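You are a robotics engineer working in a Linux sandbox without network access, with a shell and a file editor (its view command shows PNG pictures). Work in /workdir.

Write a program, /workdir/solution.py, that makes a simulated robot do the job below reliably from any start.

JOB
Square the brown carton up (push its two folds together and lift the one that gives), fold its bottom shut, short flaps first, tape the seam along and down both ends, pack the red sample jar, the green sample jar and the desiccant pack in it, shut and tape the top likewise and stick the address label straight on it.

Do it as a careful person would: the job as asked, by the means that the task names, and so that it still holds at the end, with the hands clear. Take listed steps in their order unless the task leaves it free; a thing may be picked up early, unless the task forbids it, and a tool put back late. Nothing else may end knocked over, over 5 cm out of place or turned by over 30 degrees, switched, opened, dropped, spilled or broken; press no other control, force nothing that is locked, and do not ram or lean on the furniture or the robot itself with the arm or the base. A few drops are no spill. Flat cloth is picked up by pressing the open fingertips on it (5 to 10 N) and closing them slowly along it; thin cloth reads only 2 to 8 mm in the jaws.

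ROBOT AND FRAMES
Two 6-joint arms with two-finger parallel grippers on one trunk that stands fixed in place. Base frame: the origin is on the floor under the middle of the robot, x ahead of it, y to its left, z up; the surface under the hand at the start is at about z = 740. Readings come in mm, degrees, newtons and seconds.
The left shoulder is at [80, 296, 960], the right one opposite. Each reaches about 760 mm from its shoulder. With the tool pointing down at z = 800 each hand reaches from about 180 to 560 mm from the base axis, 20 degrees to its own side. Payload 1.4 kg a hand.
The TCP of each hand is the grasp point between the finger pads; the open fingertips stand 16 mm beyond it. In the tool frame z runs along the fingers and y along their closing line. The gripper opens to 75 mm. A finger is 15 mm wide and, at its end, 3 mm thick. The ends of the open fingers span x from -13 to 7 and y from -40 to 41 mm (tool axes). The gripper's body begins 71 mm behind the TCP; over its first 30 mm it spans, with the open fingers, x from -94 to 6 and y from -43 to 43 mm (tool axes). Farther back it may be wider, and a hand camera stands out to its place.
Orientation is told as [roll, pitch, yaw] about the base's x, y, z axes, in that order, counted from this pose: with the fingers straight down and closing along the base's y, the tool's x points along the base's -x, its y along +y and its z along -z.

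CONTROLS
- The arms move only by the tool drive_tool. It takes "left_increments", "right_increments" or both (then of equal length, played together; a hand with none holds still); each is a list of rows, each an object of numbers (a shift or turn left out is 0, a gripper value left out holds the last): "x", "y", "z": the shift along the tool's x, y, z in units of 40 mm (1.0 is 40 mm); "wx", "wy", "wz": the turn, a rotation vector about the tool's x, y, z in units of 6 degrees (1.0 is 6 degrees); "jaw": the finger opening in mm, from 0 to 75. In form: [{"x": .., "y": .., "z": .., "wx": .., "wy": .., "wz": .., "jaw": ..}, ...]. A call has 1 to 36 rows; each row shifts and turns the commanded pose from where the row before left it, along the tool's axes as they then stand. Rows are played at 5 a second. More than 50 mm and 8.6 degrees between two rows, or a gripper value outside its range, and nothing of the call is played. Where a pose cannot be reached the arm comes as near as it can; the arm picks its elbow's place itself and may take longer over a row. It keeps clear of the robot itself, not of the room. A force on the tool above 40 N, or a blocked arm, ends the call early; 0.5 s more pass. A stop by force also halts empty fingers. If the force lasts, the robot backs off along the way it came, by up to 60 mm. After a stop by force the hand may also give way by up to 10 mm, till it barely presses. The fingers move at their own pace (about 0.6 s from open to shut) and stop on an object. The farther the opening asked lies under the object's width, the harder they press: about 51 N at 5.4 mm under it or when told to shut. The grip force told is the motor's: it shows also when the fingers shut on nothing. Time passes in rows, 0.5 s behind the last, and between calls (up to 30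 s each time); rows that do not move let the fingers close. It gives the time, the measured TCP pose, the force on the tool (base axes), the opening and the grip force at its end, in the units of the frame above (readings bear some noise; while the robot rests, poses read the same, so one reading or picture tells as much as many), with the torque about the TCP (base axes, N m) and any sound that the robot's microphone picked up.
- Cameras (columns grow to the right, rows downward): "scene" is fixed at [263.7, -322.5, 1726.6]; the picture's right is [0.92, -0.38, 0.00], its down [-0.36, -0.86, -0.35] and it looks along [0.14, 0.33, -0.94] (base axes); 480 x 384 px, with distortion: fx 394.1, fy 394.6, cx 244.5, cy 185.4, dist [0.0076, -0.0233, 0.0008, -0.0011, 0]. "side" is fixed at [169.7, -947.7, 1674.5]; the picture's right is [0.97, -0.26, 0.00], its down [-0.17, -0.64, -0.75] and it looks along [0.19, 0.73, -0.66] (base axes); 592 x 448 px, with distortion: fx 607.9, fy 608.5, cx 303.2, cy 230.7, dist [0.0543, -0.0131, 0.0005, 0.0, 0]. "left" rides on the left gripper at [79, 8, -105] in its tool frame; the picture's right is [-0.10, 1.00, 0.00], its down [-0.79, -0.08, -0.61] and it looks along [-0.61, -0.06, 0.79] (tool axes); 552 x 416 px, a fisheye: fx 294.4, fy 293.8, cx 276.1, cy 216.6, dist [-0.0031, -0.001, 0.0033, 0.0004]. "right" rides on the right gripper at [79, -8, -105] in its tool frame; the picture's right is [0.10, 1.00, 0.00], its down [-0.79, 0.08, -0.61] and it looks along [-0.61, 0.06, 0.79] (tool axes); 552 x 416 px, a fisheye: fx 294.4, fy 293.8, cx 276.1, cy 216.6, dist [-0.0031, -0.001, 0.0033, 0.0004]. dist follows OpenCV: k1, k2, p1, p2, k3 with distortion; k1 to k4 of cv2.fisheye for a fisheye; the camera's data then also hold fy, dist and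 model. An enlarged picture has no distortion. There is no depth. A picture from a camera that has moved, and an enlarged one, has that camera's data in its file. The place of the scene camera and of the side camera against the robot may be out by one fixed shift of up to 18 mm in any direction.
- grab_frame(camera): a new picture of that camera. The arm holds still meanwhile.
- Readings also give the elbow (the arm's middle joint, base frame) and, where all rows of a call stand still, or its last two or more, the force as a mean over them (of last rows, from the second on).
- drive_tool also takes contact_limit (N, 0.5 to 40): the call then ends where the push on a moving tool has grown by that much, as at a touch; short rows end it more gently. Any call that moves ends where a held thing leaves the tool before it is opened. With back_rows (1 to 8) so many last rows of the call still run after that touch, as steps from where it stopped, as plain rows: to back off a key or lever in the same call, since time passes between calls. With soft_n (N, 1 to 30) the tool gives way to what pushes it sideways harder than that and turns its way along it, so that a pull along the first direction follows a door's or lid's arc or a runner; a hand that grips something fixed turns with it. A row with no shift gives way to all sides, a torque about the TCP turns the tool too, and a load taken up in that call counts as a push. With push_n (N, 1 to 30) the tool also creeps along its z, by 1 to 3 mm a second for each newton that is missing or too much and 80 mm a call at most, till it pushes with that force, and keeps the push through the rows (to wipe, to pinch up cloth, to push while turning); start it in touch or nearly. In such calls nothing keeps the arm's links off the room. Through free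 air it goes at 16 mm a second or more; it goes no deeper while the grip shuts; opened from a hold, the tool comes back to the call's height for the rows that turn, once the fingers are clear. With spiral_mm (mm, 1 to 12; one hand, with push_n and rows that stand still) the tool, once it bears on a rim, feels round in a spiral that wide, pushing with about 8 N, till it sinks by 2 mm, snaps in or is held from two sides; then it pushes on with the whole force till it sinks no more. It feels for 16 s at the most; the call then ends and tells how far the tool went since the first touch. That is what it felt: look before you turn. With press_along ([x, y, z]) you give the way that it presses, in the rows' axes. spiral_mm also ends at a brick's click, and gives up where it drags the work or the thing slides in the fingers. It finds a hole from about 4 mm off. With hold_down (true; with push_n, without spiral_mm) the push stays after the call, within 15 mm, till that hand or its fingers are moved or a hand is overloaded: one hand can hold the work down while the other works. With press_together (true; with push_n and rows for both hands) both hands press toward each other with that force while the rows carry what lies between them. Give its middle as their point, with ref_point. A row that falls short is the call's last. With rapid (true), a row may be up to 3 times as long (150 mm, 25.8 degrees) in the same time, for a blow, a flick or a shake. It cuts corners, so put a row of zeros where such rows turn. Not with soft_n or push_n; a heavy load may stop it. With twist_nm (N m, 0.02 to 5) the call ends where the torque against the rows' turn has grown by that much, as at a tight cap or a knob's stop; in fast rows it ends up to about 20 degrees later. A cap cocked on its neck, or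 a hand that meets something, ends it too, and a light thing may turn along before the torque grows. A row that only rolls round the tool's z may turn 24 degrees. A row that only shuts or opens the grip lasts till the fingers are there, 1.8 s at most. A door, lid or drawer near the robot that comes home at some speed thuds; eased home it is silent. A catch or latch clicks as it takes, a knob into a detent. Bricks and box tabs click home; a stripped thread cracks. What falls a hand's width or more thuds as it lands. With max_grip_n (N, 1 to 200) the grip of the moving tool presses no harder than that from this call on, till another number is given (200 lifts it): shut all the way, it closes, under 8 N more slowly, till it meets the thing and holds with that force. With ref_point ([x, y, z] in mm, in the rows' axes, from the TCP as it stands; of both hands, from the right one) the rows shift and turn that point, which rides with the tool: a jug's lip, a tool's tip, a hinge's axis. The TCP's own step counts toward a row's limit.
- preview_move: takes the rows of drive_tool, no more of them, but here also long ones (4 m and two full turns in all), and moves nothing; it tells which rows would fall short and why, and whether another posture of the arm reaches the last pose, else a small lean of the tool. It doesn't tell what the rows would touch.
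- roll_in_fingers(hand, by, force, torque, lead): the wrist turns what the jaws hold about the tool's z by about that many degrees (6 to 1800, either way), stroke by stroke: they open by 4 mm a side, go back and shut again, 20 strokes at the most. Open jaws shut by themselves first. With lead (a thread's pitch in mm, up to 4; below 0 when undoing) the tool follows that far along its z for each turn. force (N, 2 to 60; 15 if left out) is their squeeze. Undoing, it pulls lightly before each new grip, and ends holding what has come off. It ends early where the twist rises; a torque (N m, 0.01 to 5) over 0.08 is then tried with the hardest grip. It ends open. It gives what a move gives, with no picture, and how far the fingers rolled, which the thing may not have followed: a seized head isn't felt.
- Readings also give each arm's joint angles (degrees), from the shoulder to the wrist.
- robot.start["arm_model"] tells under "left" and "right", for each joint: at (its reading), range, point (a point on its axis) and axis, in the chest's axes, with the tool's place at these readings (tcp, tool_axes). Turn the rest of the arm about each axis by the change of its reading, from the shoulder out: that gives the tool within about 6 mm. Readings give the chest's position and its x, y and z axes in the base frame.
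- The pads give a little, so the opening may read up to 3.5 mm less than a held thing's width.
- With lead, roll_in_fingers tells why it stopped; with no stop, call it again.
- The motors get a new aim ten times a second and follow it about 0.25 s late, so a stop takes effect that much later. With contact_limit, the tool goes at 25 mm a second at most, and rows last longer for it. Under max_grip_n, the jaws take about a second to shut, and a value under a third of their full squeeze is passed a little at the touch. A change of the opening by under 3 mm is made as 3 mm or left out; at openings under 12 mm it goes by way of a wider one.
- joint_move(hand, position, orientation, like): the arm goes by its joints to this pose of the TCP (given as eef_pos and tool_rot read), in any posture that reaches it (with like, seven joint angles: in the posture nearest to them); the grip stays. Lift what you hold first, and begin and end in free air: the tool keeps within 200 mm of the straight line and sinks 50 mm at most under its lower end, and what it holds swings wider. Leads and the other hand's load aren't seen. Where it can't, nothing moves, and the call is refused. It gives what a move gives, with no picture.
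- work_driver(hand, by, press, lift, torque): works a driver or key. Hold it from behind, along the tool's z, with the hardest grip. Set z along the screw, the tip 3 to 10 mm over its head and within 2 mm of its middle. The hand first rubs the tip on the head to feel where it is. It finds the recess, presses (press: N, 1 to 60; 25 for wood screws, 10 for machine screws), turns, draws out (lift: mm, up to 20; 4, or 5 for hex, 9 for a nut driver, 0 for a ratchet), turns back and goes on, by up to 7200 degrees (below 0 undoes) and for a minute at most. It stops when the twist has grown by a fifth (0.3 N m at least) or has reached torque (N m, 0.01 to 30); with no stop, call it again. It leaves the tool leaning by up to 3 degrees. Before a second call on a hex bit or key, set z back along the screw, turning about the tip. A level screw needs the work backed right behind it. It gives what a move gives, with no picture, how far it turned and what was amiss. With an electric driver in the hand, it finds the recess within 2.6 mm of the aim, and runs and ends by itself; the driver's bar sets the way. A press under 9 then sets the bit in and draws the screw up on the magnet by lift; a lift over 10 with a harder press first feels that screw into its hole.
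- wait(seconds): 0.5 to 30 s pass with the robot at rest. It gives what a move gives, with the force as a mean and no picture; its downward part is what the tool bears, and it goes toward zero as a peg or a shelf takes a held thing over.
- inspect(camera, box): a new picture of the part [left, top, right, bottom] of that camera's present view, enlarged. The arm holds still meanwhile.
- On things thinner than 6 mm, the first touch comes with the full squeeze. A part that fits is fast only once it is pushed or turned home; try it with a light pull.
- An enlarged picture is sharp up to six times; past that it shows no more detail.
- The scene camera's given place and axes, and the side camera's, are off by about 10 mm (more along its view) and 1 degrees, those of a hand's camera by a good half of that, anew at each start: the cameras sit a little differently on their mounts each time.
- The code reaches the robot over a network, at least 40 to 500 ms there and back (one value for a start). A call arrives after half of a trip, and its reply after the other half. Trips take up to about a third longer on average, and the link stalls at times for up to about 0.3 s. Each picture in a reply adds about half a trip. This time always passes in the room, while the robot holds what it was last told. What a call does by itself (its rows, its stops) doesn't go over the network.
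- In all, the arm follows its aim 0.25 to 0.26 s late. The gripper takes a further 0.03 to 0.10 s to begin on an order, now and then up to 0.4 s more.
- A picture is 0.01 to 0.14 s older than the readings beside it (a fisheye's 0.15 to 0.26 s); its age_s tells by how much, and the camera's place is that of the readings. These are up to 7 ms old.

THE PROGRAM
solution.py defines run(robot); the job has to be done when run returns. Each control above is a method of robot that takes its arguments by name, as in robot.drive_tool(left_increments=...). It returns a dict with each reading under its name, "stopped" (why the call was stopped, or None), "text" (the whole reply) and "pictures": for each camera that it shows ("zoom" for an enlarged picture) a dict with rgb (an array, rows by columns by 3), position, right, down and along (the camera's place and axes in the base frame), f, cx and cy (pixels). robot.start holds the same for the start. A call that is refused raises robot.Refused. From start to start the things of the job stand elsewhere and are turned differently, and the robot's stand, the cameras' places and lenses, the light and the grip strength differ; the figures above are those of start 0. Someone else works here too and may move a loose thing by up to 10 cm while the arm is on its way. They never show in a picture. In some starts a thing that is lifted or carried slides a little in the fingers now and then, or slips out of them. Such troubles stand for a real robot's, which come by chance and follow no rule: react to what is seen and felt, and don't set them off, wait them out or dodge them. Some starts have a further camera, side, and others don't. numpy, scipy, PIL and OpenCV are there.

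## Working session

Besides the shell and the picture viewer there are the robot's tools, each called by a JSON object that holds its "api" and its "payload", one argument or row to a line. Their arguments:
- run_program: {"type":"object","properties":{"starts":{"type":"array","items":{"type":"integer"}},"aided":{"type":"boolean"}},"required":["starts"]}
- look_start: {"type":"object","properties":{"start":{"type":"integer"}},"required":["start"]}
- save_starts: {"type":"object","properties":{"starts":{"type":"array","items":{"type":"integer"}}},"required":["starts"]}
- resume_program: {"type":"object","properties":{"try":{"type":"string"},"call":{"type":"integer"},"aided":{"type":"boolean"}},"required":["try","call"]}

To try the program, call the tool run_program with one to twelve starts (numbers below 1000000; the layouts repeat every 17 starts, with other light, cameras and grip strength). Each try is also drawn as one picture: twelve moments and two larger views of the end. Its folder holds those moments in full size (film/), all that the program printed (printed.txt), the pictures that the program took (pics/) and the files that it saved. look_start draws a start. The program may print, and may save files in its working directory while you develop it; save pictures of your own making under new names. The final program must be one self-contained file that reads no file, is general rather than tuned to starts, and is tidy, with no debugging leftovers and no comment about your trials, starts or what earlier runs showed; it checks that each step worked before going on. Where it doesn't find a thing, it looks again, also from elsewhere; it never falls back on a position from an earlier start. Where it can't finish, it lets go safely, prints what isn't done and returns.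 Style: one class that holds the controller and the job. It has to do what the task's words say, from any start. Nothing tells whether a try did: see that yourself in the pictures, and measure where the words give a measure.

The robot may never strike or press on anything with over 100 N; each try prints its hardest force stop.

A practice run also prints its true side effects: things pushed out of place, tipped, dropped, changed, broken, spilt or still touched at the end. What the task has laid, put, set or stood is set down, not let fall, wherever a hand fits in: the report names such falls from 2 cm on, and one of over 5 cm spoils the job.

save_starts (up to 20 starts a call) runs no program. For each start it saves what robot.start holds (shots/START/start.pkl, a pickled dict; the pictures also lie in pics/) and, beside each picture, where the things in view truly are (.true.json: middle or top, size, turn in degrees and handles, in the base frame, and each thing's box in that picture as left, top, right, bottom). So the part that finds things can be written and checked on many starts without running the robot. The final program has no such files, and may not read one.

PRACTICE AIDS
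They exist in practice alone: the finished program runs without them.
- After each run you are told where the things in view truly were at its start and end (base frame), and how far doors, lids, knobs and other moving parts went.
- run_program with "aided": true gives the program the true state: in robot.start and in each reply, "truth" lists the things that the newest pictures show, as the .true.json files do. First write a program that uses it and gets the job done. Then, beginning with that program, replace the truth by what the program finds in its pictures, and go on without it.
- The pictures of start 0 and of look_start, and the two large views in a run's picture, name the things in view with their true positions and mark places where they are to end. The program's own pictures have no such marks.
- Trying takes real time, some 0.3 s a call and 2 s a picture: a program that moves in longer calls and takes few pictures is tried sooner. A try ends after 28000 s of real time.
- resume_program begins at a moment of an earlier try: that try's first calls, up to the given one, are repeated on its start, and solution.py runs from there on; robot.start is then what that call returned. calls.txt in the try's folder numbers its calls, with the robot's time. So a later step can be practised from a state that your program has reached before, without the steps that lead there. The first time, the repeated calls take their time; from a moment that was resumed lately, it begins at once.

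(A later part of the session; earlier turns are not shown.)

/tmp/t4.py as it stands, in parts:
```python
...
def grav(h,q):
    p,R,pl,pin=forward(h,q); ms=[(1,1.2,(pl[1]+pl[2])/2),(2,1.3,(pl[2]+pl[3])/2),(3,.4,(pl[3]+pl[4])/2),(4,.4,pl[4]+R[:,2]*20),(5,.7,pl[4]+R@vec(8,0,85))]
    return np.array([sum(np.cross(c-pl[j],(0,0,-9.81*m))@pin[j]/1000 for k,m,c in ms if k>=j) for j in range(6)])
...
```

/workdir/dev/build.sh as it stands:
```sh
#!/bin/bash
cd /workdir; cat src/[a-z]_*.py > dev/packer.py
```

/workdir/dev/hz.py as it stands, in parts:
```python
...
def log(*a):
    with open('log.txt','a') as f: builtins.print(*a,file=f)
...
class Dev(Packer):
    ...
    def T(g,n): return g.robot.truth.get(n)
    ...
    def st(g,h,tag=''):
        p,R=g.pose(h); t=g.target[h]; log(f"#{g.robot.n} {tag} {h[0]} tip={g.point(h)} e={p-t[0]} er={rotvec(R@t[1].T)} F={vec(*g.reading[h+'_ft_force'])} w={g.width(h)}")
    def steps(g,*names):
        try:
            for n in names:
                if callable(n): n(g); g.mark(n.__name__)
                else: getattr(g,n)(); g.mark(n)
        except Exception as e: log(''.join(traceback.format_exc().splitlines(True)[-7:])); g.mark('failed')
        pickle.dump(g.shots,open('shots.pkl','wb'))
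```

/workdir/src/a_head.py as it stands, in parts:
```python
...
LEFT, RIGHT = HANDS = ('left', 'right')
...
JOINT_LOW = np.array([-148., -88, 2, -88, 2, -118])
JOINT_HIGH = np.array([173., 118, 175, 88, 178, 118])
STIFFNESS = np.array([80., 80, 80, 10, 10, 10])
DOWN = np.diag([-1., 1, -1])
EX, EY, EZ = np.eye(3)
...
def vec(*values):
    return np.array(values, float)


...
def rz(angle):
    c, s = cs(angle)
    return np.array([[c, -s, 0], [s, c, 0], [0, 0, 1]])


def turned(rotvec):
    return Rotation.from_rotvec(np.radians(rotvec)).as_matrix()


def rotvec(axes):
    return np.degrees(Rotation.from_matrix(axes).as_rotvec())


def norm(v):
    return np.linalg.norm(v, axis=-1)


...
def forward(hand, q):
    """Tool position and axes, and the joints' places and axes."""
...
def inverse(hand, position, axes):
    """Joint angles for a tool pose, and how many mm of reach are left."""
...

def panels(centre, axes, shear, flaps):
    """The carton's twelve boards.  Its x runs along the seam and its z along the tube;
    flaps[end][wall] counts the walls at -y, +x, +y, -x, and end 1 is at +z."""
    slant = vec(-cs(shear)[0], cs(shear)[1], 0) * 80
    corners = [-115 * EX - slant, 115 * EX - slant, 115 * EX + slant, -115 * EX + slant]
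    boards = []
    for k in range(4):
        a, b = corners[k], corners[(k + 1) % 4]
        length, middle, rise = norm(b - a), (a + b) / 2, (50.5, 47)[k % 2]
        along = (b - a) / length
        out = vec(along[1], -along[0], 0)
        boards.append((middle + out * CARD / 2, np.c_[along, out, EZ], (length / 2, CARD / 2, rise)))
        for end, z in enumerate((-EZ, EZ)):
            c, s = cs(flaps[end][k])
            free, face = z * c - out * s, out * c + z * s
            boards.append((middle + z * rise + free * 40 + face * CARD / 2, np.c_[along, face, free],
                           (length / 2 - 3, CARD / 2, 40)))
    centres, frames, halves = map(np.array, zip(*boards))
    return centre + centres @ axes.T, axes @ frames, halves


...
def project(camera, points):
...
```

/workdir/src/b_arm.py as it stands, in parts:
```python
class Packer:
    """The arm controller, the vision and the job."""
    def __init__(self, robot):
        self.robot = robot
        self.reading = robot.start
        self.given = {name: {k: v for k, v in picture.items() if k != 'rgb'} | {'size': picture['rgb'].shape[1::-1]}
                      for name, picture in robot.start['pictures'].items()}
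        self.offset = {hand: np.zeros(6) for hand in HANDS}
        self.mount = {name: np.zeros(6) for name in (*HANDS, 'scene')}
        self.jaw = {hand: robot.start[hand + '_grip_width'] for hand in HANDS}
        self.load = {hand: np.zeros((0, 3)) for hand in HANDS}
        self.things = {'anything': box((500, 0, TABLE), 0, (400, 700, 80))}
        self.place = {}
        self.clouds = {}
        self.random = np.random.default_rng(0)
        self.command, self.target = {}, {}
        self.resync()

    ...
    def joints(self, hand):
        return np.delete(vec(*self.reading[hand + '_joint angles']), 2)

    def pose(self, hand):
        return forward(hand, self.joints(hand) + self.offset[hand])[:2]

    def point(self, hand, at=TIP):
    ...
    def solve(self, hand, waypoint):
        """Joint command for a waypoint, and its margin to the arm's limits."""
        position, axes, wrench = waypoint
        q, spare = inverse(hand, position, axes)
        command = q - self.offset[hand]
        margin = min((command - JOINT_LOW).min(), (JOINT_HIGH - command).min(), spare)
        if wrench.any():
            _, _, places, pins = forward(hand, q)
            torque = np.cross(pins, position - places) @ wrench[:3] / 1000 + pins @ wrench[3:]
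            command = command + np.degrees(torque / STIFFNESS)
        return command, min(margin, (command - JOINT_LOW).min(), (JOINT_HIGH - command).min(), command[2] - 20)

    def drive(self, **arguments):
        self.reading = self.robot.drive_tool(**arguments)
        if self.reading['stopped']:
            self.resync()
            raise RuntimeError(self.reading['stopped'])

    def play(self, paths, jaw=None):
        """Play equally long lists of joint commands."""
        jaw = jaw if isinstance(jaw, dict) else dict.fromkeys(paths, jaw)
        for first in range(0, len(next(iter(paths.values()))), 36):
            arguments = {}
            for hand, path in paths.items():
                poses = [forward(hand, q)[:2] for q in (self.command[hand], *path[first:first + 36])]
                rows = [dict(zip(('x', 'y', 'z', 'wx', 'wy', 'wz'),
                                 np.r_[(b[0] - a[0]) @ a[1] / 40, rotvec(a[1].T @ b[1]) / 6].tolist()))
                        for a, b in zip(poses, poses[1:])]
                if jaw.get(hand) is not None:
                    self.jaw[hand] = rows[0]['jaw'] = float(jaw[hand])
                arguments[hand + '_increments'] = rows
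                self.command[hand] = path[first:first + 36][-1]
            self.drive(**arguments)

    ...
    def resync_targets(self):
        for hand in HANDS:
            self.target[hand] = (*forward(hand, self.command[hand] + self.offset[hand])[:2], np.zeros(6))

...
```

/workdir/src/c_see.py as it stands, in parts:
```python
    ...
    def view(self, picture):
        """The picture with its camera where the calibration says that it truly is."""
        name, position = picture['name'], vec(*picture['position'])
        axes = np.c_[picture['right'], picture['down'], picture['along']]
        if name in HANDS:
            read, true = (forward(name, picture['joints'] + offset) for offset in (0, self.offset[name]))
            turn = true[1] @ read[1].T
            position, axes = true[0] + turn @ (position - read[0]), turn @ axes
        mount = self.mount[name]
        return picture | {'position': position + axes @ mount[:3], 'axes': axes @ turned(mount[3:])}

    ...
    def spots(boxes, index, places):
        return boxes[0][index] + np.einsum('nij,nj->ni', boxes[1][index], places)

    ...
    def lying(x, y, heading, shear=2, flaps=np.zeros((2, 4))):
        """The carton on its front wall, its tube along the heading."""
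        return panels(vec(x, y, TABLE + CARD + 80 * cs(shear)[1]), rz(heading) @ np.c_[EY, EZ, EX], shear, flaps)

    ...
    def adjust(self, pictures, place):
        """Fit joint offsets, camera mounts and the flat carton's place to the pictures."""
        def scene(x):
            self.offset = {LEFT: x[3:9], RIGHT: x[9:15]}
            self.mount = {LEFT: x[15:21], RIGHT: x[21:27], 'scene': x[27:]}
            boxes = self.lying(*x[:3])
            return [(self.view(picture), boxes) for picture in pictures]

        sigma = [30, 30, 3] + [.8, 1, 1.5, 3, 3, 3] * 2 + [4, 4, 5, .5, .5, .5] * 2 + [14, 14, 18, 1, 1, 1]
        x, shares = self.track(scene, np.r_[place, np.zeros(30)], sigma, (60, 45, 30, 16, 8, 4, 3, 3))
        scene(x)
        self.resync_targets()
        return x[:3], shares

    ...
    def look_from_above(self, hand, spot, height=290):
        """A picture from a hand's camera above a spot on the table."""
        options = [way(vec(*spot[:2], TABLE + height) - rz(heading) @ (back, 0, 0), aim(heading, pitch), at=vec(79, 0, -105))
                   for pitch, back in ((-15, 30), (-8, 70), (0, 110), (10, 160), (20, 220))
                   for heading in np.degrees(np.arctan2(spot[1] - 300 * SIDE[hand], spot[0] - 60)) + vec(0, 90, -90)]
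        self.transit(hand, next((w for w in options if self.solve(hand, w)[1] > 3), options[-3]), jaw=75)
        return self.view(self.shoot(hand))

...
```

```bash
cd /workdir && cat > /tmp/t6.py <<'E'
exec(open('/tmp/t4.py').read().split("def fit")[0])
import scipy.sparse as sp
def run(shared,per,trunk):
    SG=dict(off=[1,1,2,3,3,3],mnt=[4,4,4,.6,.6,.6],flex=[.1,.1,.1,.5,.5,.5],gsign=[.3]*6,back=[.3]*6,lin=[.5]*6,gain=[.5]*6,base=[3,3,3,.3,.3,.3],sag=[.3],geo=[.5,.5,.5,.1,.1,.1]*6,sin=[.3]*12)
    keys=[(t,) for t in shared]+[(t,s,h) for s,_,_ in D for h in HANDS for t in['off','mnt']+per]+[('c',s) for s,_,_ in D]
    sg=[SG[k[0]] if k[0]!='c' else [30,30,3]+trunk for k in keys]; sig=np.concatenate(sg); cut=np.cumsum([len(a) for a in sg])[:-1]
    for s,true,out in D:
        for o in out: o['g']=grav(o['h'],o['q']); o['e']=o['cmd']-o['q']; o['a']=forward(o['h'],o['q'])
    def res(z):
        P=dict(zip(keys,np.split(z*sig,cut))); r=[]
        for s,true,out in D:
            cc=P['c',s]; B=Packer.lying(*(true+cc[:3]))
            for o in out:
                h=o['h']; q=o['q']; G=lambda t:P.get((t,),0)+P.get((t,s,h),0)+np.zeros(len(SG[t]))
                d=G('off')+G('flex')*o['g']+G('gsign')*np.tanh(o['g']/.1)+G('back')*np.tanh(o['e']/.1)+G('lin')*o['e']+G('gain')*(q-(0,30,90,0,90,0))/90+G('sin')[:6]*cs(q)[0]+G('sin')[6:]*cs(q)[1]
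                a,b=o['a'],forward(h,q+d); T=b[1]@a[1].T; c=o['pic']; ax=T@np.c_[c['right'],c['down'],c['along']]; pos=b[0]+T@(c['position']-a[0])
                if 'geo' in shared+per:
                    ge=G('geo').reshape(6,6); w=np.zeros(3); v=np.zeros(3)
                    for j in range(6):
                        F=np.eye(3) if j==0 else rz(-SIDE[h]*q[0])@ry(q[1:j+0].sum() if j<5 else 0) if j<5 else a[1]
                        w+=F@ge[j,3:]; v+=F@ge[j,:3]+np.cross(np.radians(F@ge[j,3:]),pos-a[2][j])
                    pos=pos+v; ax=turned(w)@ax
                S=vec(60,300*SIDE[h],960); Tb=turned(G('base')[3:]); pos=S+G('base')[:3]+Tb@(pos-S); ax=Tb@ax
                Tt=turned([cc[4],cc[5],0]); pos=vec(0,0,960+cc[3])+Tt@(pos-(0,0,960)); ax=Tt@ax; m=G('mnt')
                r.append(((project(c|{'position':pos+ax@m[:3],'axes':ax@turned(m[3:])},Packer.spots(B,o['i'][::3],o['pl'][::3]))-o['px'][::3])*o['n'][::3]).sum(1))
        return np.r_[np.concatenate(r),z]
    z=np.zeros(len(sig))
    for it in range(2):
        r=res(z); J=np.array([res(z+.01*e)-r for e in np.eye(len(z))]).T/.01; z-=np.linalg.lstsq(J,r,rcond=None)[0]
    P=dict(zip(keys,np.split(z*sig,cut))); print(shared,per,trunk,round(res(z)[:-len(z)].std(),3),*[f'{k}{v}' for k,v in P.items() if len(k)<3],flush=True)
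    return P
if __name__=='__main__':
  run([],[],[.01]*3); run([],[],[4,1,1]); run(['flex'],[],[4,1,1]); run(['flex','gsign','back','lin'],[],[4,1,1]); run(['flex','gsign','back','lin','base'],[],[4,1,1]); run(['flex','gsign','back','lin'],['sin'],[4,1,1]); run(['flex','gsign','back','lin'],['geo'],[4,1,1])
E
time python3 /tmp/t6.py | sed 's/np.float64//g; s/  */ /g'
```

```text
[] [] [0.01, 0.01, 0.01] 0.84 ('c', 0)[-13.36 -12.05 -1.93 -0. 0. -0.02] ('c', 3)[ -6.16 -11.29 -1.67 0. 0. -0.02] ('c', 8)[ 6.53 7.96 1.04 -0. 0.01 -0.01]
[] [] [4, 1, 1] 0.749 ('c', 0)[-11.21 -11.82 -1.64 -5.92 -0.07 -1.04] ('c', 3)[-3.06 -9.27 -1.37 -1.57 0.1 -0.93] ('c', 8)[ 8.2 8.48 1.27 -4.38 0.27 -0.78]
['flex'] [] [4, 1, 1] 0.645 ('flex',)[0. 0.09 0.01 0.44 0.14 0.57] ('c', 0)[-13.16 -11.4 -1.64 -7.43 -0.03 -0.94] ('c', 3)[-4.22 -9.01 -1.26 -3.92 0.19 -0.95] ('c', 8)[ 5.99 8.69 1.09 -5.74 0.27 -0.65]
['flex', 'gsign', 'back', 'lin'] [] [4, 1, 1] 0.53 ('flex',)[ 0. 0.07 0.01 0.21 -0.15 0.03] ('gsign',)[-0. -0.05 0.02 0.11 0.12 0.15] ('back',)[-0.02 -0.06 -0. -0.04 0.12 0.03] ('lin',)[-0.37 0.01 -0.05 -0.01 -0.29 -0.27] ('c', 0)[-12.39 -9.66 -1.58 -7.42 -0.22 -0.88] ('c', 3)[-3.3 -8.32 -1.21 -3.71 0.15 -0.87] ('c', 8)[ 7.37 9.34 1.2 -4.11 0.31 -0.68]
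['flex', 'gsign', 'back', 'lin', 'base'] [] [4, 1, 1] 0.517 ('flex',)[ 0. 0.06 -0.02 0.24 -0.14 0.04] ('gsign',)[0. 0.04 0.02 0.1 0.12 0.14] ('back',)[-0.03 -0.07 0.01 -0.04 0.1 0.01] ('lin',)[-0.38 0.03 -0.07 -0.03 -0.27 -0.18] ('base',)[-0.21 0.21 -2.8 -0.45 -0.21 -0.2 ] ('c', 0)[-12.13 -10. -1.67 -3.97 0.1 -0.7 ] ('c', 3)[-3.11 -8.45 -1.22 -0.37 0.5 -0.77] ('c', 8)[ 7.7 9. 1.14 -0.65 0.64 -0.53]
['flex', 'gsign', 'back', 'lin'] ['sin'] [4, 1, 1] 0.476 ('flex',)[0. 0.05 0.01 0.21 0.13 0.02] ('gsign',)[ 0. 0.06 -0.01 0.12 0.14 0.09] ('back',)[-0.02 -0.05 -0.01 -0.06 0.1 0.03] ('lin',)[-0.35 0.01 -0.03 0.01 -0.26 -0.19] ('c', 0)[-10.59 -9.88 -1.59 -7.31 -0.35 -0.96] ('c', 3)[-2.96 -5.33 -0.87 -3.9 0.14 -0.86] ('c', 8)[ 8.36 7.74 1.07 -3.29 0.26 -0.81]
['flex', 'gsign', 'back', 'lin'] ['geo'] [4, 1, 1] 0.456 ('flex',)[ 0. 0.06 0.01 0.19 -0.03 0.03] ('gsign',)[-0. 0.04 0. 0.12 0.12 0.1 ] ('back',)[-0.02 -0.06 -0.01 -0.05 0.1 0.01] ('lin',)[-0.33 0.01 -0.05 -0.01 -0.27 -0.19] ('c', 0)[-12.13 -8.8 -1.49 -6.97 -0.21 -0.9 ] ('c', 3)[-3.52 -6.2 -1.02 -4.08 0.32 -0.93] ('c', 8)[ 8.13 7.69 1.12 -4. 0.09 -0.84]
real	0m41.724s
user	0m43.303s
sys	0m0.163s
```

```bash
cd /workdir && cat > /tmp/t7.py <<'E'
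exec(open('/tmp/t6.py').read().split("if __name__")[0].replace("flex=[.1,.1,.1,.5,.5,.5]","flex=[.01,3,3,6,6,.01]"))
def grav(h,q):
    p,R,pl,pin=forward(h,q); return -np.cross(pin,p-R@vec(36,0,100)-pl)[:,2]/1000
run(['flex'],[],[4,1,1]); run(['flex','lin'],[],[4,1,1])
E
python3 /tmp/t7.py | sed 's/np.float64//g; s/  */ /g'
```

```text
['flex'] [] [4, 1, 1] 0.656 ('flex',)[ 0. 2.95 -1.45 5.49 1.67 0. ] ('c', 0)[-13.12 -11.67 -1.66 -7.56 -0. -0.95] ('c', 3)[-4.06 -9.25 -1.3 -3.82 0.2 -0.96] ('c', 8)[ 6.05 8.44 1.09 -5.85 0.29 -0.65]
['flex', 'lin'] [] [4, 1, 1] 0.594 ('flex',)[ 0. 2.77 -1.52 5.67 1.23 0. ] ('lin',)[-0.4 -0.08 -0.04 -0.06 -0.04 -0.22] ('c', 0)[-12.91 -11.08 -1.74 -7.88 -0.13 -0.85] ('c', 3)[-3.18 -9.24 -1.32 -3.79 0.16 -0.88] ('c', 8)[ 6.67 7.92 1.07 -4.69 0.33 -0.63]
```

```bash
cd /workdir && python3 - <<'E'
import re
def sub(f,a,b,n=1):
    s=open(f).read(); assert s.count(a)>=1,(f,a); open(f,'w').write(s.replace(a,b) if n==0 else s.replace(a,b,n))
A,B,C='src/a_head.py','src/b_arm.py','src/c_see.py'
sub(A,"DOWN = np.diag","SAG = np.array([0, 2.5, -1, 5.5, 1.5, 0]) / 1000\nCHEST = np.array([0, 0, 960.])\nDOWN = np.diag")
sub(A,"def panels(",'''def yielding(hand, q, wrench=np.zeros(6)):
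    """Degrees by which the links sag under the hand's weight, and by which the joints give under a wrench."""
    position, axes, places, pins = forward(hand, q)
    levers = np.cross(pins, position - places)
    sag = -SAG * (levers - np.cross(pins, axes @ (36, 0, 100)))[:, 2]
    return sag, np.degrees((levers @ wrench[:3] / 1000 + pins @ wrench[3:]) / STIFFNESS)


def panels(''')
sub(B,"        self.mount = {","        self.trunk = CHEST, np.eye(3)\n        self.mount = {")
sub(B,'''    def pose(self, hand):
        return forward(hand, self.joints(hand) + self.offset[hand])[:2]
''','''    def pose(self, hand, q=None):
        """Where the tool truly stands at these joint readings, or now."""
        q = (self.joints(hand) if q is None else q) + self.offset[hand]
        position, axes = forward(hand, q + yielding(hand, q)[0])[:2]
        return self.trunk[0] + self.trunk[1] @ (position - CHEST), self.trunk[1] @ axes
''')
s=open(B).read(); i=s.index("        q, spare = inverse(hand, position, axes)"); j=s.index("    def drive(")
s=s[:i]+'''        q, spare = inverse(hand, CHEST + (position - self.trunk[0]) @ self.trunk[1], self.trunk[1].T @ axes)
        sag, give = yielding(hand, q, wrench)
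        q = q - sag - self.offset[hand]
        both = np.array([q, q + give])
        return q + give, min((both - JOINT_LOW).min(), (JOINT_HIGH - both).min(), both[:, 2].min() - 20, spare)

'''+s[j:]
s=s.replace("(*forward(hand, self.command[hand] + self.offset[hand])[:2], np.zeros(6))","(*self.pose(hand, self.command[hand]), np.zeros(6))")
open(B,'w').write(s)
sub(C,"read, true = (forward(name, picture['joints'] + offset) for offset in (0, self.offset[name]))","read, true = forward(name, picture['joints']), self.pose(name, picture['joints'])")
sub(C,"'scene': x[27:]}","'scene': x[27:33]}\n            self.trunk = CHEST + x[33] * EZ, turned([*x[34:], 0])")
sub(C,"[14, 14, 18, 1, 1, 1]","[14, 14, 18, 1, 1, 1, 6, .5, 1]")
sub(C,"np.zeros(30)]","np.zeros(33)]")
sub(C,"[.8, 1, 1.5, 3, 3, 3] * 2","[1, 1, 1, 3, 3, 3] * 2")
E
bash dev/build.sh; cat > dev/fake.py <<'E'
"kinematic stand-in for the robot: no pictures, things stay where the program believes them"
from packer import *
class Fake:
    class Refused(Exception): pass
    def __init__(s,start):
        s.start=dict(start); s.q={h:np.delete(vec(*start[h+'_joint angles']),2) for h in HANDS}; s.w={h:75. for h in HANDS}; s.t=0; s.path=[]
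    def adopt(s,g): s.q=dict(g.command); s.w=dict(g.jaw)
    def reply(s):
        r={'stopped':None,'text':'','time_s':round(s.t)}
        for h in HANDS: r[h+'_joint angles']=np.insert(s.q[h],2,0).tolist(); r[h+'_grip_width']=s.w[h]; r[h+'_ft_force']=[0,0,0]
        return r
    def drive_tool(s,**a):
        n=0
        for h in HANDS:
            p,R=forward(h,s.q[h])[:2]
            for row in a.get(h+'_increments',[]):
                d=vec(*[row.get(k,0) for k in'xyz'])*40; w=vec(*[row.get('w'+k,0) for k in'xyz'])*6
                assert norm(d)<=50 and norm(w)<=8.6,('row too long',d,w)
                p=p+R@d; R=R@turned(w); s.w[h]=row.get('jaw',s.w[h]); n=len(a[h+'_increments'])
            s.q[h]=inverse(h,p,R)[0]
        s.t+=.2*n+.7; return s.reply()
    def joint_move(s,**a): return s.reply()
    def wait(s,**a): return s.reply()
E
cat > solution.py <<'E'
import sys; sys.path.insert(0,'/workdir/dev')
from hz import *
def run(robot):
    g=Dev(robot)
    def show(g):
        t=g.T('carton')
        if t: log('flat',g.flat,vec(*(vec(*t['centre'])+rz(t['yaw'])@vec(80,0,0))[:2],t['yaw']+90))
        log(g.offset,g.mount,g.trunk[0],rotvec(g.trunk[1])); log(g.place)
        g.look_from_above(RIGHT,g.place['gun'][:2]+(rz(g.place['gun'][2])@vec(80,0,0))[:2]); log(g.T('blue tape gun'))
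    g.steps('calibrate','survey',show)
E
```

```text
(no output)
```

{"api": "run_program", "payload": {
  "starts": [0,2,7,12,13,10],
  "aided": true
}}

```text
start 0: the program ran to its end; ended at 139 s after 100 calls; force stops 0; side effects: none; picture: runs/044_start0/film.png
truly, at the start (base frame, mm): brown carton middle [412.0, -70.0, 742.0], turned -90.0 degrees; red sample jar middle [300.0, 237.0, 760.0], turned 121.0 degrees; brown carton inside top [367.0, -70.0, 823.0], turned -90.0 degrees; green sample jar middle [424.0, 189.0, 760.0], turned -6.0 degrees; desiccant pack middle [430.0, 304.0, 752.0], turned -174.0 degrees; address label middle [527.0, 190.0, 815.0], turned -90.0 degrees; brown carton left bottom flap middle [325.0, -35.0, 748.0], turned to 0.0 degrees (shut 90.0, open 0.0); brown carton front bottom flap middle [321.0, -70.0, 742.0], turned to 0.0 degrees (shut 90.0, open 0.0); brown carton left wall middle [412.0, -35.0, 748.0], turned to 2.0 degrees (shut 90.0, open 0.0); brown carton back bottom flap middle [321.0, -230.0, 751.0], turned to 0.0 degrees (shut 90.0, open 0.0); brown carton right bottom flap middle [324.0, -265.0, 745.0], turned to -0.0 degrees (shut 90.0, open 0.0); brown carton back wall middle [412.0, -230.0, 751.0], turned to 178.0 degrees (shut 90.0, open 0.0); brown carton left top flap middle [499.0, -35.0, 748.0], turned to 0.0 degrees (shut 90.0, open 0.0); brown carton front top flap middle [503.0, -70.0, 742.0], turned to 0.0 degrees (shut 90.0, open 0.0); brown carton right wall middle [412.0, -265.0, 745.0], turned to 2.0 degrees (shut 90.0, open 0.0); brown carton back top flap middle [503.0, -230.0, 751.0], turned to 0.0 degrees (shut 90.0, open 0.0)
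truly, at the end (base frame, mm): brown carton middle [412.0, -70.0, 742.0], turned -90.0 degrees; red sample jar middle [300.0, 237.0, 760.0], turned 121.0 degrees; brown carton inside top [367.0, -70.0, 823.0], turned -90.0 degrees; green sample jar middle [424.0, 189.0, 760.0], turned -6.0 degrees; desiccant pack middle [430.0, 304.0, 752.0], turned -174.0 degrees; address label middle [527.0, 190.0, 815.0], turned -90.0 degrees; brown carton back bottom flap middle [321.0, -230.0, 751.0], turned to 0.0 degrees (shut 90.0, open 0.0); brown carton right bottom flap middle [324.0, -265.0, 745.0], turned to -0.0 degrees (shut 90.0, open 0.0); brown carton front bottom flap middle [321.0, -70.0, 742.0], turned to 0.0 degrees (shut 90.0, open 0.0); brown carton back wall middle [412.0, -230.0, 751.0], turned to 178.0 degrees (shut 90.0, open 0.0); brown carton right wall middle [412.0, -265.0, 745.0], turned to 2.0 degrees (shut 90.0, open 0.0); brown carton left bottom flap middle [325.0, -35.0, 748.0], turned to 0.0 degrees (shut 90.0, open 0.0); brown carton left wall middle [412.0, -35.0, 748.0], turned to 2.0 degrees (shut 90.0, open 0.0); brown carton back top flap middle [503.0, -230.0, 751.0], turned to 0.0 degrees (shut 90.0, open 0.0); brown carton right top flap middle [499.0, -265.0, 745.0], turned to -0.0 degrees (shut 90.0, open 0.0); brown carton front top flap middle [503.0, -70.0, 742.0], turned to 0.0 degrees (shut 90.0, open 0.0)
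truly, parts that move: brown carton left bottom flap turns from 90 (shut) to 0 (open) degrees: 0 at the start, 0 to 0 on the way, 0 at the end; brown carton front bottom flap turns from 90 (shut) to 0 (open) degrees: 0 at the start, 0 to 0 on the way, 0 at the end; brown carton left wall turns from 90 (shut) to 0 (open) degrees: 2 at the start, 2 to 2 on the way, 2 at the end; brown carton back bottom flap turns from 90 (shut) to 0 (open) degrees: 0 at the start, 0 to 0 on the way, 0 at the end; brown carton right bottom flap turns from 90 (shut) to 0 (open) degrees: -0 at the start, -0 to -0 on the way, -0 at the end; brown carton back wall turns from 90 (shut) to 0 (open) degrees: 178 at the start, 178 to 178 on the way, 178 at the end; brown carton left top flap turns from 90 (shut) to 0 (open) degrees: 0 at the start, 0 to 0 on the way, 0 at the end; brown carton front top flap turns from 90 (shut) to 0 (open) degrees: 0 at the start, 0 to 0 on the way, 0 at the end

start 2: the program ran to its end; ended at 90 s after 41 calls; force stops 0; side effects: none; picture: runs/044_start2/film.png
truly, at the start (base frame, mm): brown carton middle [500.0, -211.0, 742.0], turned -73.0 degrees; red sample jar middle [569.0, 140.0, 760.0], turned 179.0 degrees; brown carton inside top [458.0, -224.0, 823.0], turned -73.0 degrees; green sample jar middle [451.0, 72.0, 760.0], turned 68.0 degrees; desiccant pack middle [564.0, 8.0, 752.0], turned 129.0 degrees; address label middle [703.0, 62.0, 815.0], turned -123.0 degrees; brown carton left bottom flap middle [407.0, -203.0, 748.0], turned to 0.0 degrees (shut 90.0, open 0.0); brown carton front bottom flap middle [413.0, -238.0, 742.0], turned to 0.0 degrees (shut 90.0, open 0.0); brown carton left wall middle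 [490.0, -178.0, 748.0], turned to 2.0 degrees (shut 90.0, open 0.0); brown carton back bottom flap middle [459.0, -391.0, 751.0], turned to 0.0 degrees (shut 90.0, open 0.0); brown carton left top flap middle [574.0, -153.0, 748.0], turned to 0.0 degrees (shut 90.0, open 0.0); brown carton front top flap middle [588.0, -185.0, 742.0], turned to 0.0 degrees (shut 90.0, open 0.0); brown carton back wall middle [547.0, -365.0, 751.0], turned to 178.0 degrees (shut 90.0, open 0.0); brown carton back top flap middle [634.0, -338.0, 751.0], turned to 0.0 degrees (shut 90.0, open 0.0)
truly, at the end (base frame, mm): brown carton middle [500.0, -211.0, 742.0], turned -73.0 degrees; red sample jar middle [569.0, 140.0, 760.0], turned 179.0 degrees; brown carton inside top [458.0, -224.0, 823.0], turned -73.0 degrees; green sample jar middle [451.0, 72.0, 760.0], turned 68.0 degrees; desiccant pack middle [564.0, 8.0, 752.0], turned 129.0 degrees; address label middle [703.0, 62.0, 815.0], turned -123.0 degrees; blue tape gun middle [585.0, -560.0, 769.0], turned 25.0 degrees; brown carton back bottom flap middle [459.0, -391.0, 751.0], turned to 0.0 degrees (shut 90.0, open 0.0); brown carton back wall middle [547.0, -365.0, 751.0], turned to 178.0 degrees (shut 90.0, open 0.0); brown carton back top flap middle [634.0, -338.0, 751.0], turned to 0.0 degrees (shut 90.0, open 0.0); brown carton front bottom flap middle [413.0, -238.0, 742.0], turned to 0.0 degrees (shut 90.0, open 0.0); brown carton left bottom flap middle [407.0, -203.0, 748.0], turned to 0.0 degrees (shut 90.0, open 0.0); brown carton left wall middle [490.0, -178.0, 748.0], turned to 2.0 degrees (shut 90.0, open 0.0); brown carton front top flap middle [588.0, -185.0, 742.0], turned to 0.0 degrees (shut 90.0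, open 0.0); brown carton left top flap middle [574.0, -153.0, 748.0], turned to 0.0 degrees (shut 90.0, open 0.0)
truly, parts that move: brown carton left bottom flap turns from 90 (shut) to 0 (open) degrees: 0 at the start, 0 to 0 on the way, 0 at the end; brown carton front bottom flap turns from 90 (shut) to 0 (open) degrees: 0 at the start, 0 to 0 on the way, 0 at the end; brown carton left wall turns from 90 (shut) to 0 (open) degrees: 2 at the start, 2 to 2 on the way, 2 at the end; brown carton back bottom flap turns from 90 (shut) to 0 (open) degrees: 0 at the start, 0 to 0 on the way, 0 at the end; brown carton left top flap turns from 90 (shut) to 0 (open) degrees: 0 at the start, 0 to 0 on the way, 0 at the end; brown carton front top flap turns from 90 (shut) to 0 (open) degrees: 0 at the start, 0 to 0 on the way, 0 at the end; brown carton back wall turns from 90 (shut) to 0 (open) degrees: 178 at the start, 178 to 178 on the way, 178 at the end; brown carton back top flap turns from 90 (shut) to 0 (open) degrees: 0 at the start, 0 to 0 on the way, 0 at the end

start 7: the program ran to its end; ended at 85 s after 43 calls; force stops 0; side effects: none; picture: runs/044_start7/film.png
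truly, at the start (base frame, mm): brown carton middle [423.0, -175.0, 742.0], turned -90.0 degrees; red sample jar middle [315.0, -5.0, 760.0], turned -73.0 degrees; brown carton inside top [378.0, -175.0, 823.0], turned -90.0 degrees; green sample jar middle [386.0, 106.0, 760.0], turned -114.0 degrees; desiccant pack middle [485.0, 42.0, 752.0], turned 97.0 degrees; address label middle [577.0, 40.0, 815.0], turned -90.0 degrees; brown carton left bottom flap middle [335.0, -140.0, 748.0], turned to 0.0 degrees (shut 90.0, open 0.0); brown carton front bottom flap middle [331.0, -175.0, 742.0], turned to 0.0 degrees (shut 90.0, open 0.0); brown carton left wall middle [423.0, -140.0, 748.0], turned to 2.0 degrees (shut 90.0, open 0.0); brown carton back bottom flap middle [331.0, -335.0, 751.0], turned to 0.0 degrees (shut 90.0, open 0.0); brown carton back wall middle [422.0, -335.0, 751.0], turned to 178.0 degrees (shut 90.0, open 0.0); brown carton left top flap middle [510.0, -140.0, 748.0], turned to 0.0 degrees (shut 90.0, open 0.0); brown carton front top flap middle [514.0, -175.0, 742.0], turned to 0.0 degrees (shut 90.0, open 0.0); brown carton right bottom flap middle [335.0, -370.0, 745.0], turned to -0.0 degrees (shut 90.0, open 0.0); brown carton right wall middle [422.0, -370.0, 745.0], turned to 2.0 degrees (shut 90.0, open 0.0); brown carton back top flap middle [514.0, -335.0, 751.0], turned to 0.0 degrees (shut 90.0, open 0.0)
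truly, at the end (base frame, mm): red sample jar middle [315.0, -5.0, 760.0], turned -73.0 degrees; brown carton inside top [378.0, -175.0, 823.0], turned -90.0 degrees; green sample jar middle [386.0, 106.0, 760.0], turned -114.0 degrees; desiccant pack middle [485.0, 42.0, 752.0], turned 97.0 degrees; address label middle [577.0, 40.0, 815.0], turned -90.0 degrees; brown carton back top flap middle [514.0, -335.0, 751.0], turned to 0.0 degrees (shut 90.0, open 0.0); brown carton back wall middle [422.0, -335.0, 751.0], turned to 178.0 degrees (shut 90.0, open 0.0); brown carton front top flap middle [514.0, -175.0, 742.0], turned to 0.0 degrees (shut 90.0, open 0.0); brown carton left top flap middle [510.0, -140.0, 748.0], turned to 0.0 degrees (shut 90.0, open 0.0); brown carton left wall middle [423.0, -140.0, 748.0], turned to 2.0 degrees (shut 90.0, open 0.0); brown carton right top flap middle [510.0, -370.0, 745.0], turned to -0.0 degrees (shut 90.0, open 0.0); brown carton right wall middle [422.0, -370.0, 745.0], turned to 2.0 degrees (shut 90.0, open 0.0); brown carton back bottom flap middle [331.0, -335.0, 751.0], turned to 0.0 degrees (shut 90.0, open 0.0); brown carton front bottom flap middle [331.0, -175.0, 742.0], turned to 0.0 degrees (shut 90.0, open 0.0); brown carton left bottom flap middle [335.0, -140.0, 748.0], turned to 0.0 degrees (shut 90.0, open 0.0); brown carton right bottom flap middle [335.0, -370.0, 745.0], turned to -0.0 degrees (shut 90.0, open 0.0)
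truly, parts that move: brown carton left bottom flap turns from 90 (shut) to 0 (open) degrees: 0 at the start, 0 to 0 on the way, 0 at the end; brown carton front bottom flap turns from 90 (shut) to 0 (open) degrees: 0 at the start, 0 to 0 on the way, 0 at the end; brown carton left wall turns from 90 (shut) to 0 (open) degrees: 2 at the start, 2 to 2 on the way, 2 at the end; brown carton back bottom flap turns from 90 (shut) to 0 (open) degrees: 0 at the start, 0 to 0 on the way, 0 at the end; brown carton back wall turns from 90 (shut) to 0 (open) degrees: 178 at the start, 178 to 178 on the way, 178 at the end; brown carton left top flap turns from 90 (shut) to 0 (open) degrees: 0 at the start, 0 to 0 on the way, 0 at the end; brown carton front top flap turns from 90 (shut) to 0 (open) degrees: 0 at the start, 0 to 0 on the way, 0 at the end; brown carton right bottom flap turns from 90 (shut) to 0 (open) degrees: -0 at the start, -0 to -0 on the way, -0 at the end

start 12: the program ran to its end; ended at 86 s after 41 calls; force stops 0; side effects: none; picture: runs/044_start12/film.png
truly, at the start (base frame, mm): brown carton middle [463.0, -155.0, 742.0], turned -7.0 degrees; red sample jar middle [401.0, 271.0, 760.0], turned -14.0 degrees; brown carton inside top [458.0, -200.0, 823.0], turned -7.0 degrees; green sample jar middle [405.0, 54.0, 760.0], turned 136.0 degrees; desiccant pack middle [381.0, 156.0, 752.0], turned -98.0 degrees; address label middle [569.0, 68.0, 815.0], turned -109.0 degrees; brown carton left wall middle [428.0, -151.0, 748.0], turned to 2.0 degrees (shut 90.0, open 0.0); brown carton left bottom flap middle [418.0, -238.0, 748.0], turned to 0.0 degrees (shut 90.0, open 0.0); brown carton front bottom flap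 middle [453.0, -246.0, 742.0], turned to 0.0 degrees (shut 90.0, open 0.0); brown carton left top flap middle [439.0, -64.0, 748.0], turned to 0.0 degrees (shut 90.0, open 0.0); brown carton front top flap middle [474.0, -65.0, 742.0], turned to 0.0 degrees (shut 90.0, open 0.0); label feeder middle [593.0, 59.0, 777.0], turned -109.0 degrees; brown carton back wall middle [622.0, -174.0, 751.0], turned to 178.0 degrees (shut 90.0, open 0.0); brown carton back bottom flap middle [611.0, -265.0, 751.0], turned to 0.0 degrees (shut 90.0, open 0.0); brown carton back top flap middle [633.0, -83.0, 751.0], turned to 0.0 degrees (shut 90.0, open 0.0); brown carton right bottom flap middle [647.0, -265.0, 745.0], turned to -0.0 degrees (shut 90.0, open 0.0)
truly, at the end (base frame, mm): brown carton middle [463.0, -155.0, 742.0], turned -7.0 degrees; red sample jar middle [401.0, 271.0, 760.0], turned -14.0 degrees; brown carton inside top [458.0, -200.0, 823.0], turned -7.0 degrees; green sample jar middle [405.0, 54.0, 760.0], turned 136.0 degrees; desiccant pack middle [381.0, 156.0, 752.0], turned -98.0 degrees; address label middle [569.0, 68.0, 815.0], turned -109.0 degrees; blue tape gun middle [470.0, -516.0, 769.0], turned 15.0 degrees; brown carton front bottom flap middle [453.0, -246.0, 742.0], turned to 0.0 degrees (shut 90.0, open 0.0); brown carton left bottom flap middle [418.0, -238.0, 748.0], turned to 0.0 degrees (shut 90.0, open 0.0); brown carton back bottom flap middle [611.0, -265.0, 751.0], turned to 0.0 degrees (shut 90.0, open 0.0); brown carton right bottom flap middle [647.0, -265.0, 745.0], turned to -0.0 degrees (shut 90.0, open 0.0); brown carton left wall middle [428.0, -151.0, 748.0], turned to 2.0 degrees (shut 90.0, open 0.0); brown carton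 back wall middle [622.0, -174.0, 751.0], turned to 178.0 degrees (shut 90.0, open 0.0)
truly, parts that move: brown carton left wall turns from 90 (shut) to 0 (open) degrees: 2 at the start, 2 to 2 on the way, 2 at the end; brown carton left bottom flap turns from 90 (shut) to 0 (open) degrees: 0 at the start, 0 to 0 on the way, 0 at the end; brown carton front bottom flap turns from 90 (shut) to 0 (open) degrees: 0 at the start, 0 to 0 on the way, 0 at the end; brown carton left top flap turns from 90 (shut) to 0 (open) degrees: 0 at the start, 0 to 0 on the way, 0 at the end; brown carton front top flap turns from 90 (shut) to 0 (open) degrees: 0 at the start, 0 to 0 on the way, 0 at the end; brown carton back wall turns from 90 (shut) to 0 (open) degrees: 178 at the start, 178 to 178 on the way, 178 at the end; brown carton back bottom flap turns from 90 (shut) to 0 (open) degrees: 0 at the start, 0 to 0 on the way, 0 at the end; brown carton back top flap turns from 90 (shut) to 0 (open) degrees: 0 at the start, 0 to 0 on the way, 0 at the end

start 13: the program ran to its end; ended at 72 s after 41 calls; force stops 0; side effects: none; picture: runs/044_start13/film.png
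truly, at the start (base frame, mm): brown carton middle [512.0, -220.0, 742.0], turned -90.0 degrees; red sample jar middle [628.0, -69.0, 760.0], turned 99.0 degrees; brown carton inside top [467.0, -220.0, 823.0], turned -90.0 degrees; green sample jar middle [409.0, 80.0, 760.0], turned -90.0 degrees; desiccant pack middle [499.0, 64.0, 752.0], turned -16.0 degrees; address label middle [627.0, 40.0, 815.0], turned -90.0 degrees; brown carton left bottom flap middle [424.0, -185.0, 748.0], turned to 0.0 degrees (shut 90.0, open 0.0); brown carton front bottom flap middle [421.0, -220.0, 742.0], turned to 0.0 degrees (shut 90.0, open 0.0); brown carton back bottom flap middle [421.0, -380.0, 751.0], turned to 0.0 degrees (shut 90.0, open 0.0); brown carton left wall middle [512.0, -185.0, 748.0], turned to 2.0 degrees (shut 90.0, open 0.0); brown carton back wall middle [512.0, -380.0, 751.0], turned to 178.0 degrees (shut 90.0, open 0.0); brown carton left top flap middle [599.0, -185.0, 748.0], turned to 0.0 degrees (shut 90.0, open 0.0); brown carton front top flap middle [603.0, -220.0, 742.0], turned to 0.0 degrees (shut 90.0, open 0.0); brown carton back top flap middle [603.0, -380.0, 751.0], turned to 0.0 degrees (shut 90.0, open 0.0)
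truly, at the end (base frame, mm): brown carton middle [512.0, -220.0, 742.0], turned -90.0 degrees; red sample jar middle [628.0, -69.0, 760.0], turned 99.0 degrees; brown carton inside top [467.0, -220.0, 823.0], turned -90.0 degrees; green sample jar middle [409.0, 80.0, 760.0], turned -90.0 degrees; desiccant pack middle [499.0, 64.0, 752.0], turned -16.0 degrees; address label middle [627.0, 40.0, 815.0], turned -90.0 degrees; blue tape gun middle [536.0, -636.0, 769.0], turned 10.0 degrees; brown carton right bottom flap middle [424.0, -415.0, 745.0], turned to -0.0 degrees (shut 90.0, open 0.0); brown carton back bottom flap middle [421.0, -380.0, 751.0], turned to 0.0 degrees (shut 90.0, open 0.0); brown carton back wall middle [512.0, -380.0, 751.0], turned to 178.0 degrees (shut 90.0, open 0.0); brown carton back top flap middle [603.0, -380.0, 751.0], turned to 0.0 degrees (shut 90.0, open 0.0); brown carton front bottom flap middle [421.0, -220.0, 742.0], turned to 0.0 degrees (shut 90.0, open 0.0)
truly, parts that move: brown carton left bottom flap turns from 90 (shut) to 0 (open) degrees: 0 at the start, 0 to 0 on the way, 0 at the end; brown carton front bottom flap turns from 90 (shut) to 0 (open) degrees: 0 at the start, 0 to 0 on the way, 0 at the end; brown carton back bottom flap turns from 90 (shut) to 0 (open) degrees: 0 at the start, 0 to 0 on the way, 0 at the end; brown carton left wall turns from 90 (shut) to 0 (open) degrees: 2 at the start, 2 to 2 on the way, 2 at the end; brown carton back wall turns from 90 (shut) to 0 (open) degrees: 178 at the start, 178 to 178 on the way, 178 at the end; brown carton left top flap turns from 90 (shut) to 0 (open) degrees: 0 at the start, 0 to 0 on the way, 0 at the end; brown carton front top flap turns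 from 90 (shut) to 0 (open) degrees: 0 at the start, 0 to 0 on the way, 0 at the end; brown carton back top flap turns from 90 (shut) to 0 (open) degrees: 0 at the start, 0 to 0 on the way, 0 at the end

start 10: the program ran to its end; ended at 156 s after 91 calls; force stops 1, the hardest at 40 N; side effects: none; picture: runs/044_start10/film.png
truly, at the start (base frame, mm): brown carton middle [344.0, -38.0, 742.0], turned -88.0 degrees; red sample jar middle [287.0, 152.0, 760.0], turned -107.0 degrees; brown carton inside top [299.0, -39.0, 823.0], turned -88.0 degrees; green sample jar middle [457.0, 312.0, 760.0], turned -74.0 degrees; desiccant pack middle [322.0, 253.0, 752.0], turned -69.0 degrees; address label middle [459.0, 185.0, 815.0], turned -97.0 degrees; brown carton left wall middle [343.0, -3.0, 748.0], turned to 2.0 degrees (shut 90.0, open 0.0); brown carton front bottom flap middle [252.0, -41.0, 742.0], turned to 0.0 degrees (shut 90.0, open 0.0); brown carton left bottom flap middle [255.0, -5.0, 748.0], turned to 0.0 degrees (shut 90.0, open 0.0); brown carton back wall middle [348.0, -198.0, 751.0], turned to 178.0 degrees (shut 90.0, open 0.0); label feeder middle [484.0, 182.0, 777.0], turned -97.0 degrees; brown carton front top flap middle [435.0, -36.0, 742.0], turned to 0.0 degrees (shut 90.0, open 0.0); brown carton left top flap middle [430.0, -1.0, 748.0], turned to 0.0 degrees (shut 90.0, open 0.0); brown carton back bottom flap middle [257.0, -200.0, 751.0], turned to 0.0 degrees (shut 90.0, open 0.0); brown carton back top flap middle [439.0, -195.0, 751.0], turned to 0.0 degrees (shut 90.0, open 0.0); blue tape gun middle [470.0, -398.0, 769.0], turned 2.0 degrees
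truly, at the end (base frame, mm): brown carton middle [344.0, -38.0, 742.0], turned -88.0 degrees; red sample jar middle [287.0, 152.0, 760.0], turned -107.0 degrees; brown carton inside top [299.0, -39.0, 823.0], turned -88.0 degrees; green sample jar middle [457.0, 312.0, 760.0], turned -74.0 degrees; desiccant pack middle [322.0, 253.0, 752.0], turned -69.0 degrees; address label middle [459.0, 185.0, 815.0], turned -97.0 degrees; blue tape gun middle [526.0, -356.0, 769.0], turned -3.0 degrees; brown carton right wall middle [349.0, -233.0, 745.0], turned to 2.0 degrees (shut 90.0, open 0.0); brown carton back top flap middle [439.0, -195.0, 751.0], turned to 0.0 degrees (shut 90.0, open 0.0); brown carton back wall middle [348.0, -198.0, 751.0], turned to 178.0 degrees (shut 90.0, open 0.0); brown carton right bottom flap middle [262.0, -235.0, 745.0], turned to -0.0 degrees (shut 90.0, open 0.0); brown carton back bottom flap middle [257.0, -200.0, 751.0], turned to 0.0 degrees (shut 90.0, open 0.0); brown carton front top flap middle [435.0, -36.0, 742.0], turned to 0.0 degrees (shut 90.0, open 0.0); brown carton left top flap middle [430.0, -1.0, 748.0], turned to 0.0 degrees (shut 90.0, open 0.0); brown carton front bottom flap middle [252.0, -41.0, 742.0], turned to 0.0 degrees (shut 90.0, open 0.0); brown carton left wall middle [343.0, -3.0, 748.0], turned to 2.0 degrees (shut 90.0, open 0.0)
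truly, parts that move: brown carton left wall turns from 90 (shut) to 0 (open) degrees: 2 at the start, 2 to 2 on the way, 2 at the end; brown carton front bottom flap turns from 90 (shut) to 0 (open) degrees: 0 at the start, 0 to 0 on the way, 0 at the end; brown carton left bottom flap turns from 90 (shut) to 0 (open) degrees: 0 at the start, 0 to 0 on the way, 0 at the end; brown carton back wall turns from 90 (shut) to 0 (open) degrees: 178 at the start, 178 to 178 on the way, 178 at the end; brown carton front top flap turns from 90 (shut) to 0 (open) degrees: 0 at the start, 0 to 0 on the way, 0 at the end; brown carton left top flap turns from 90 (shut) to 0 (open) degrees: 0 at the start, 0 to 0 on the way, 0 at the end; brown carton back bottom flap turns from 90 (shut) to 0 (open) degrees: 0 at the start, 0 to 0 on the way, 0 at the end; brown carton back top flap turns from 90 (shut) to 0 (open) degrees: 0 at the start, 0 to 0 on the way, 0 at the end
```

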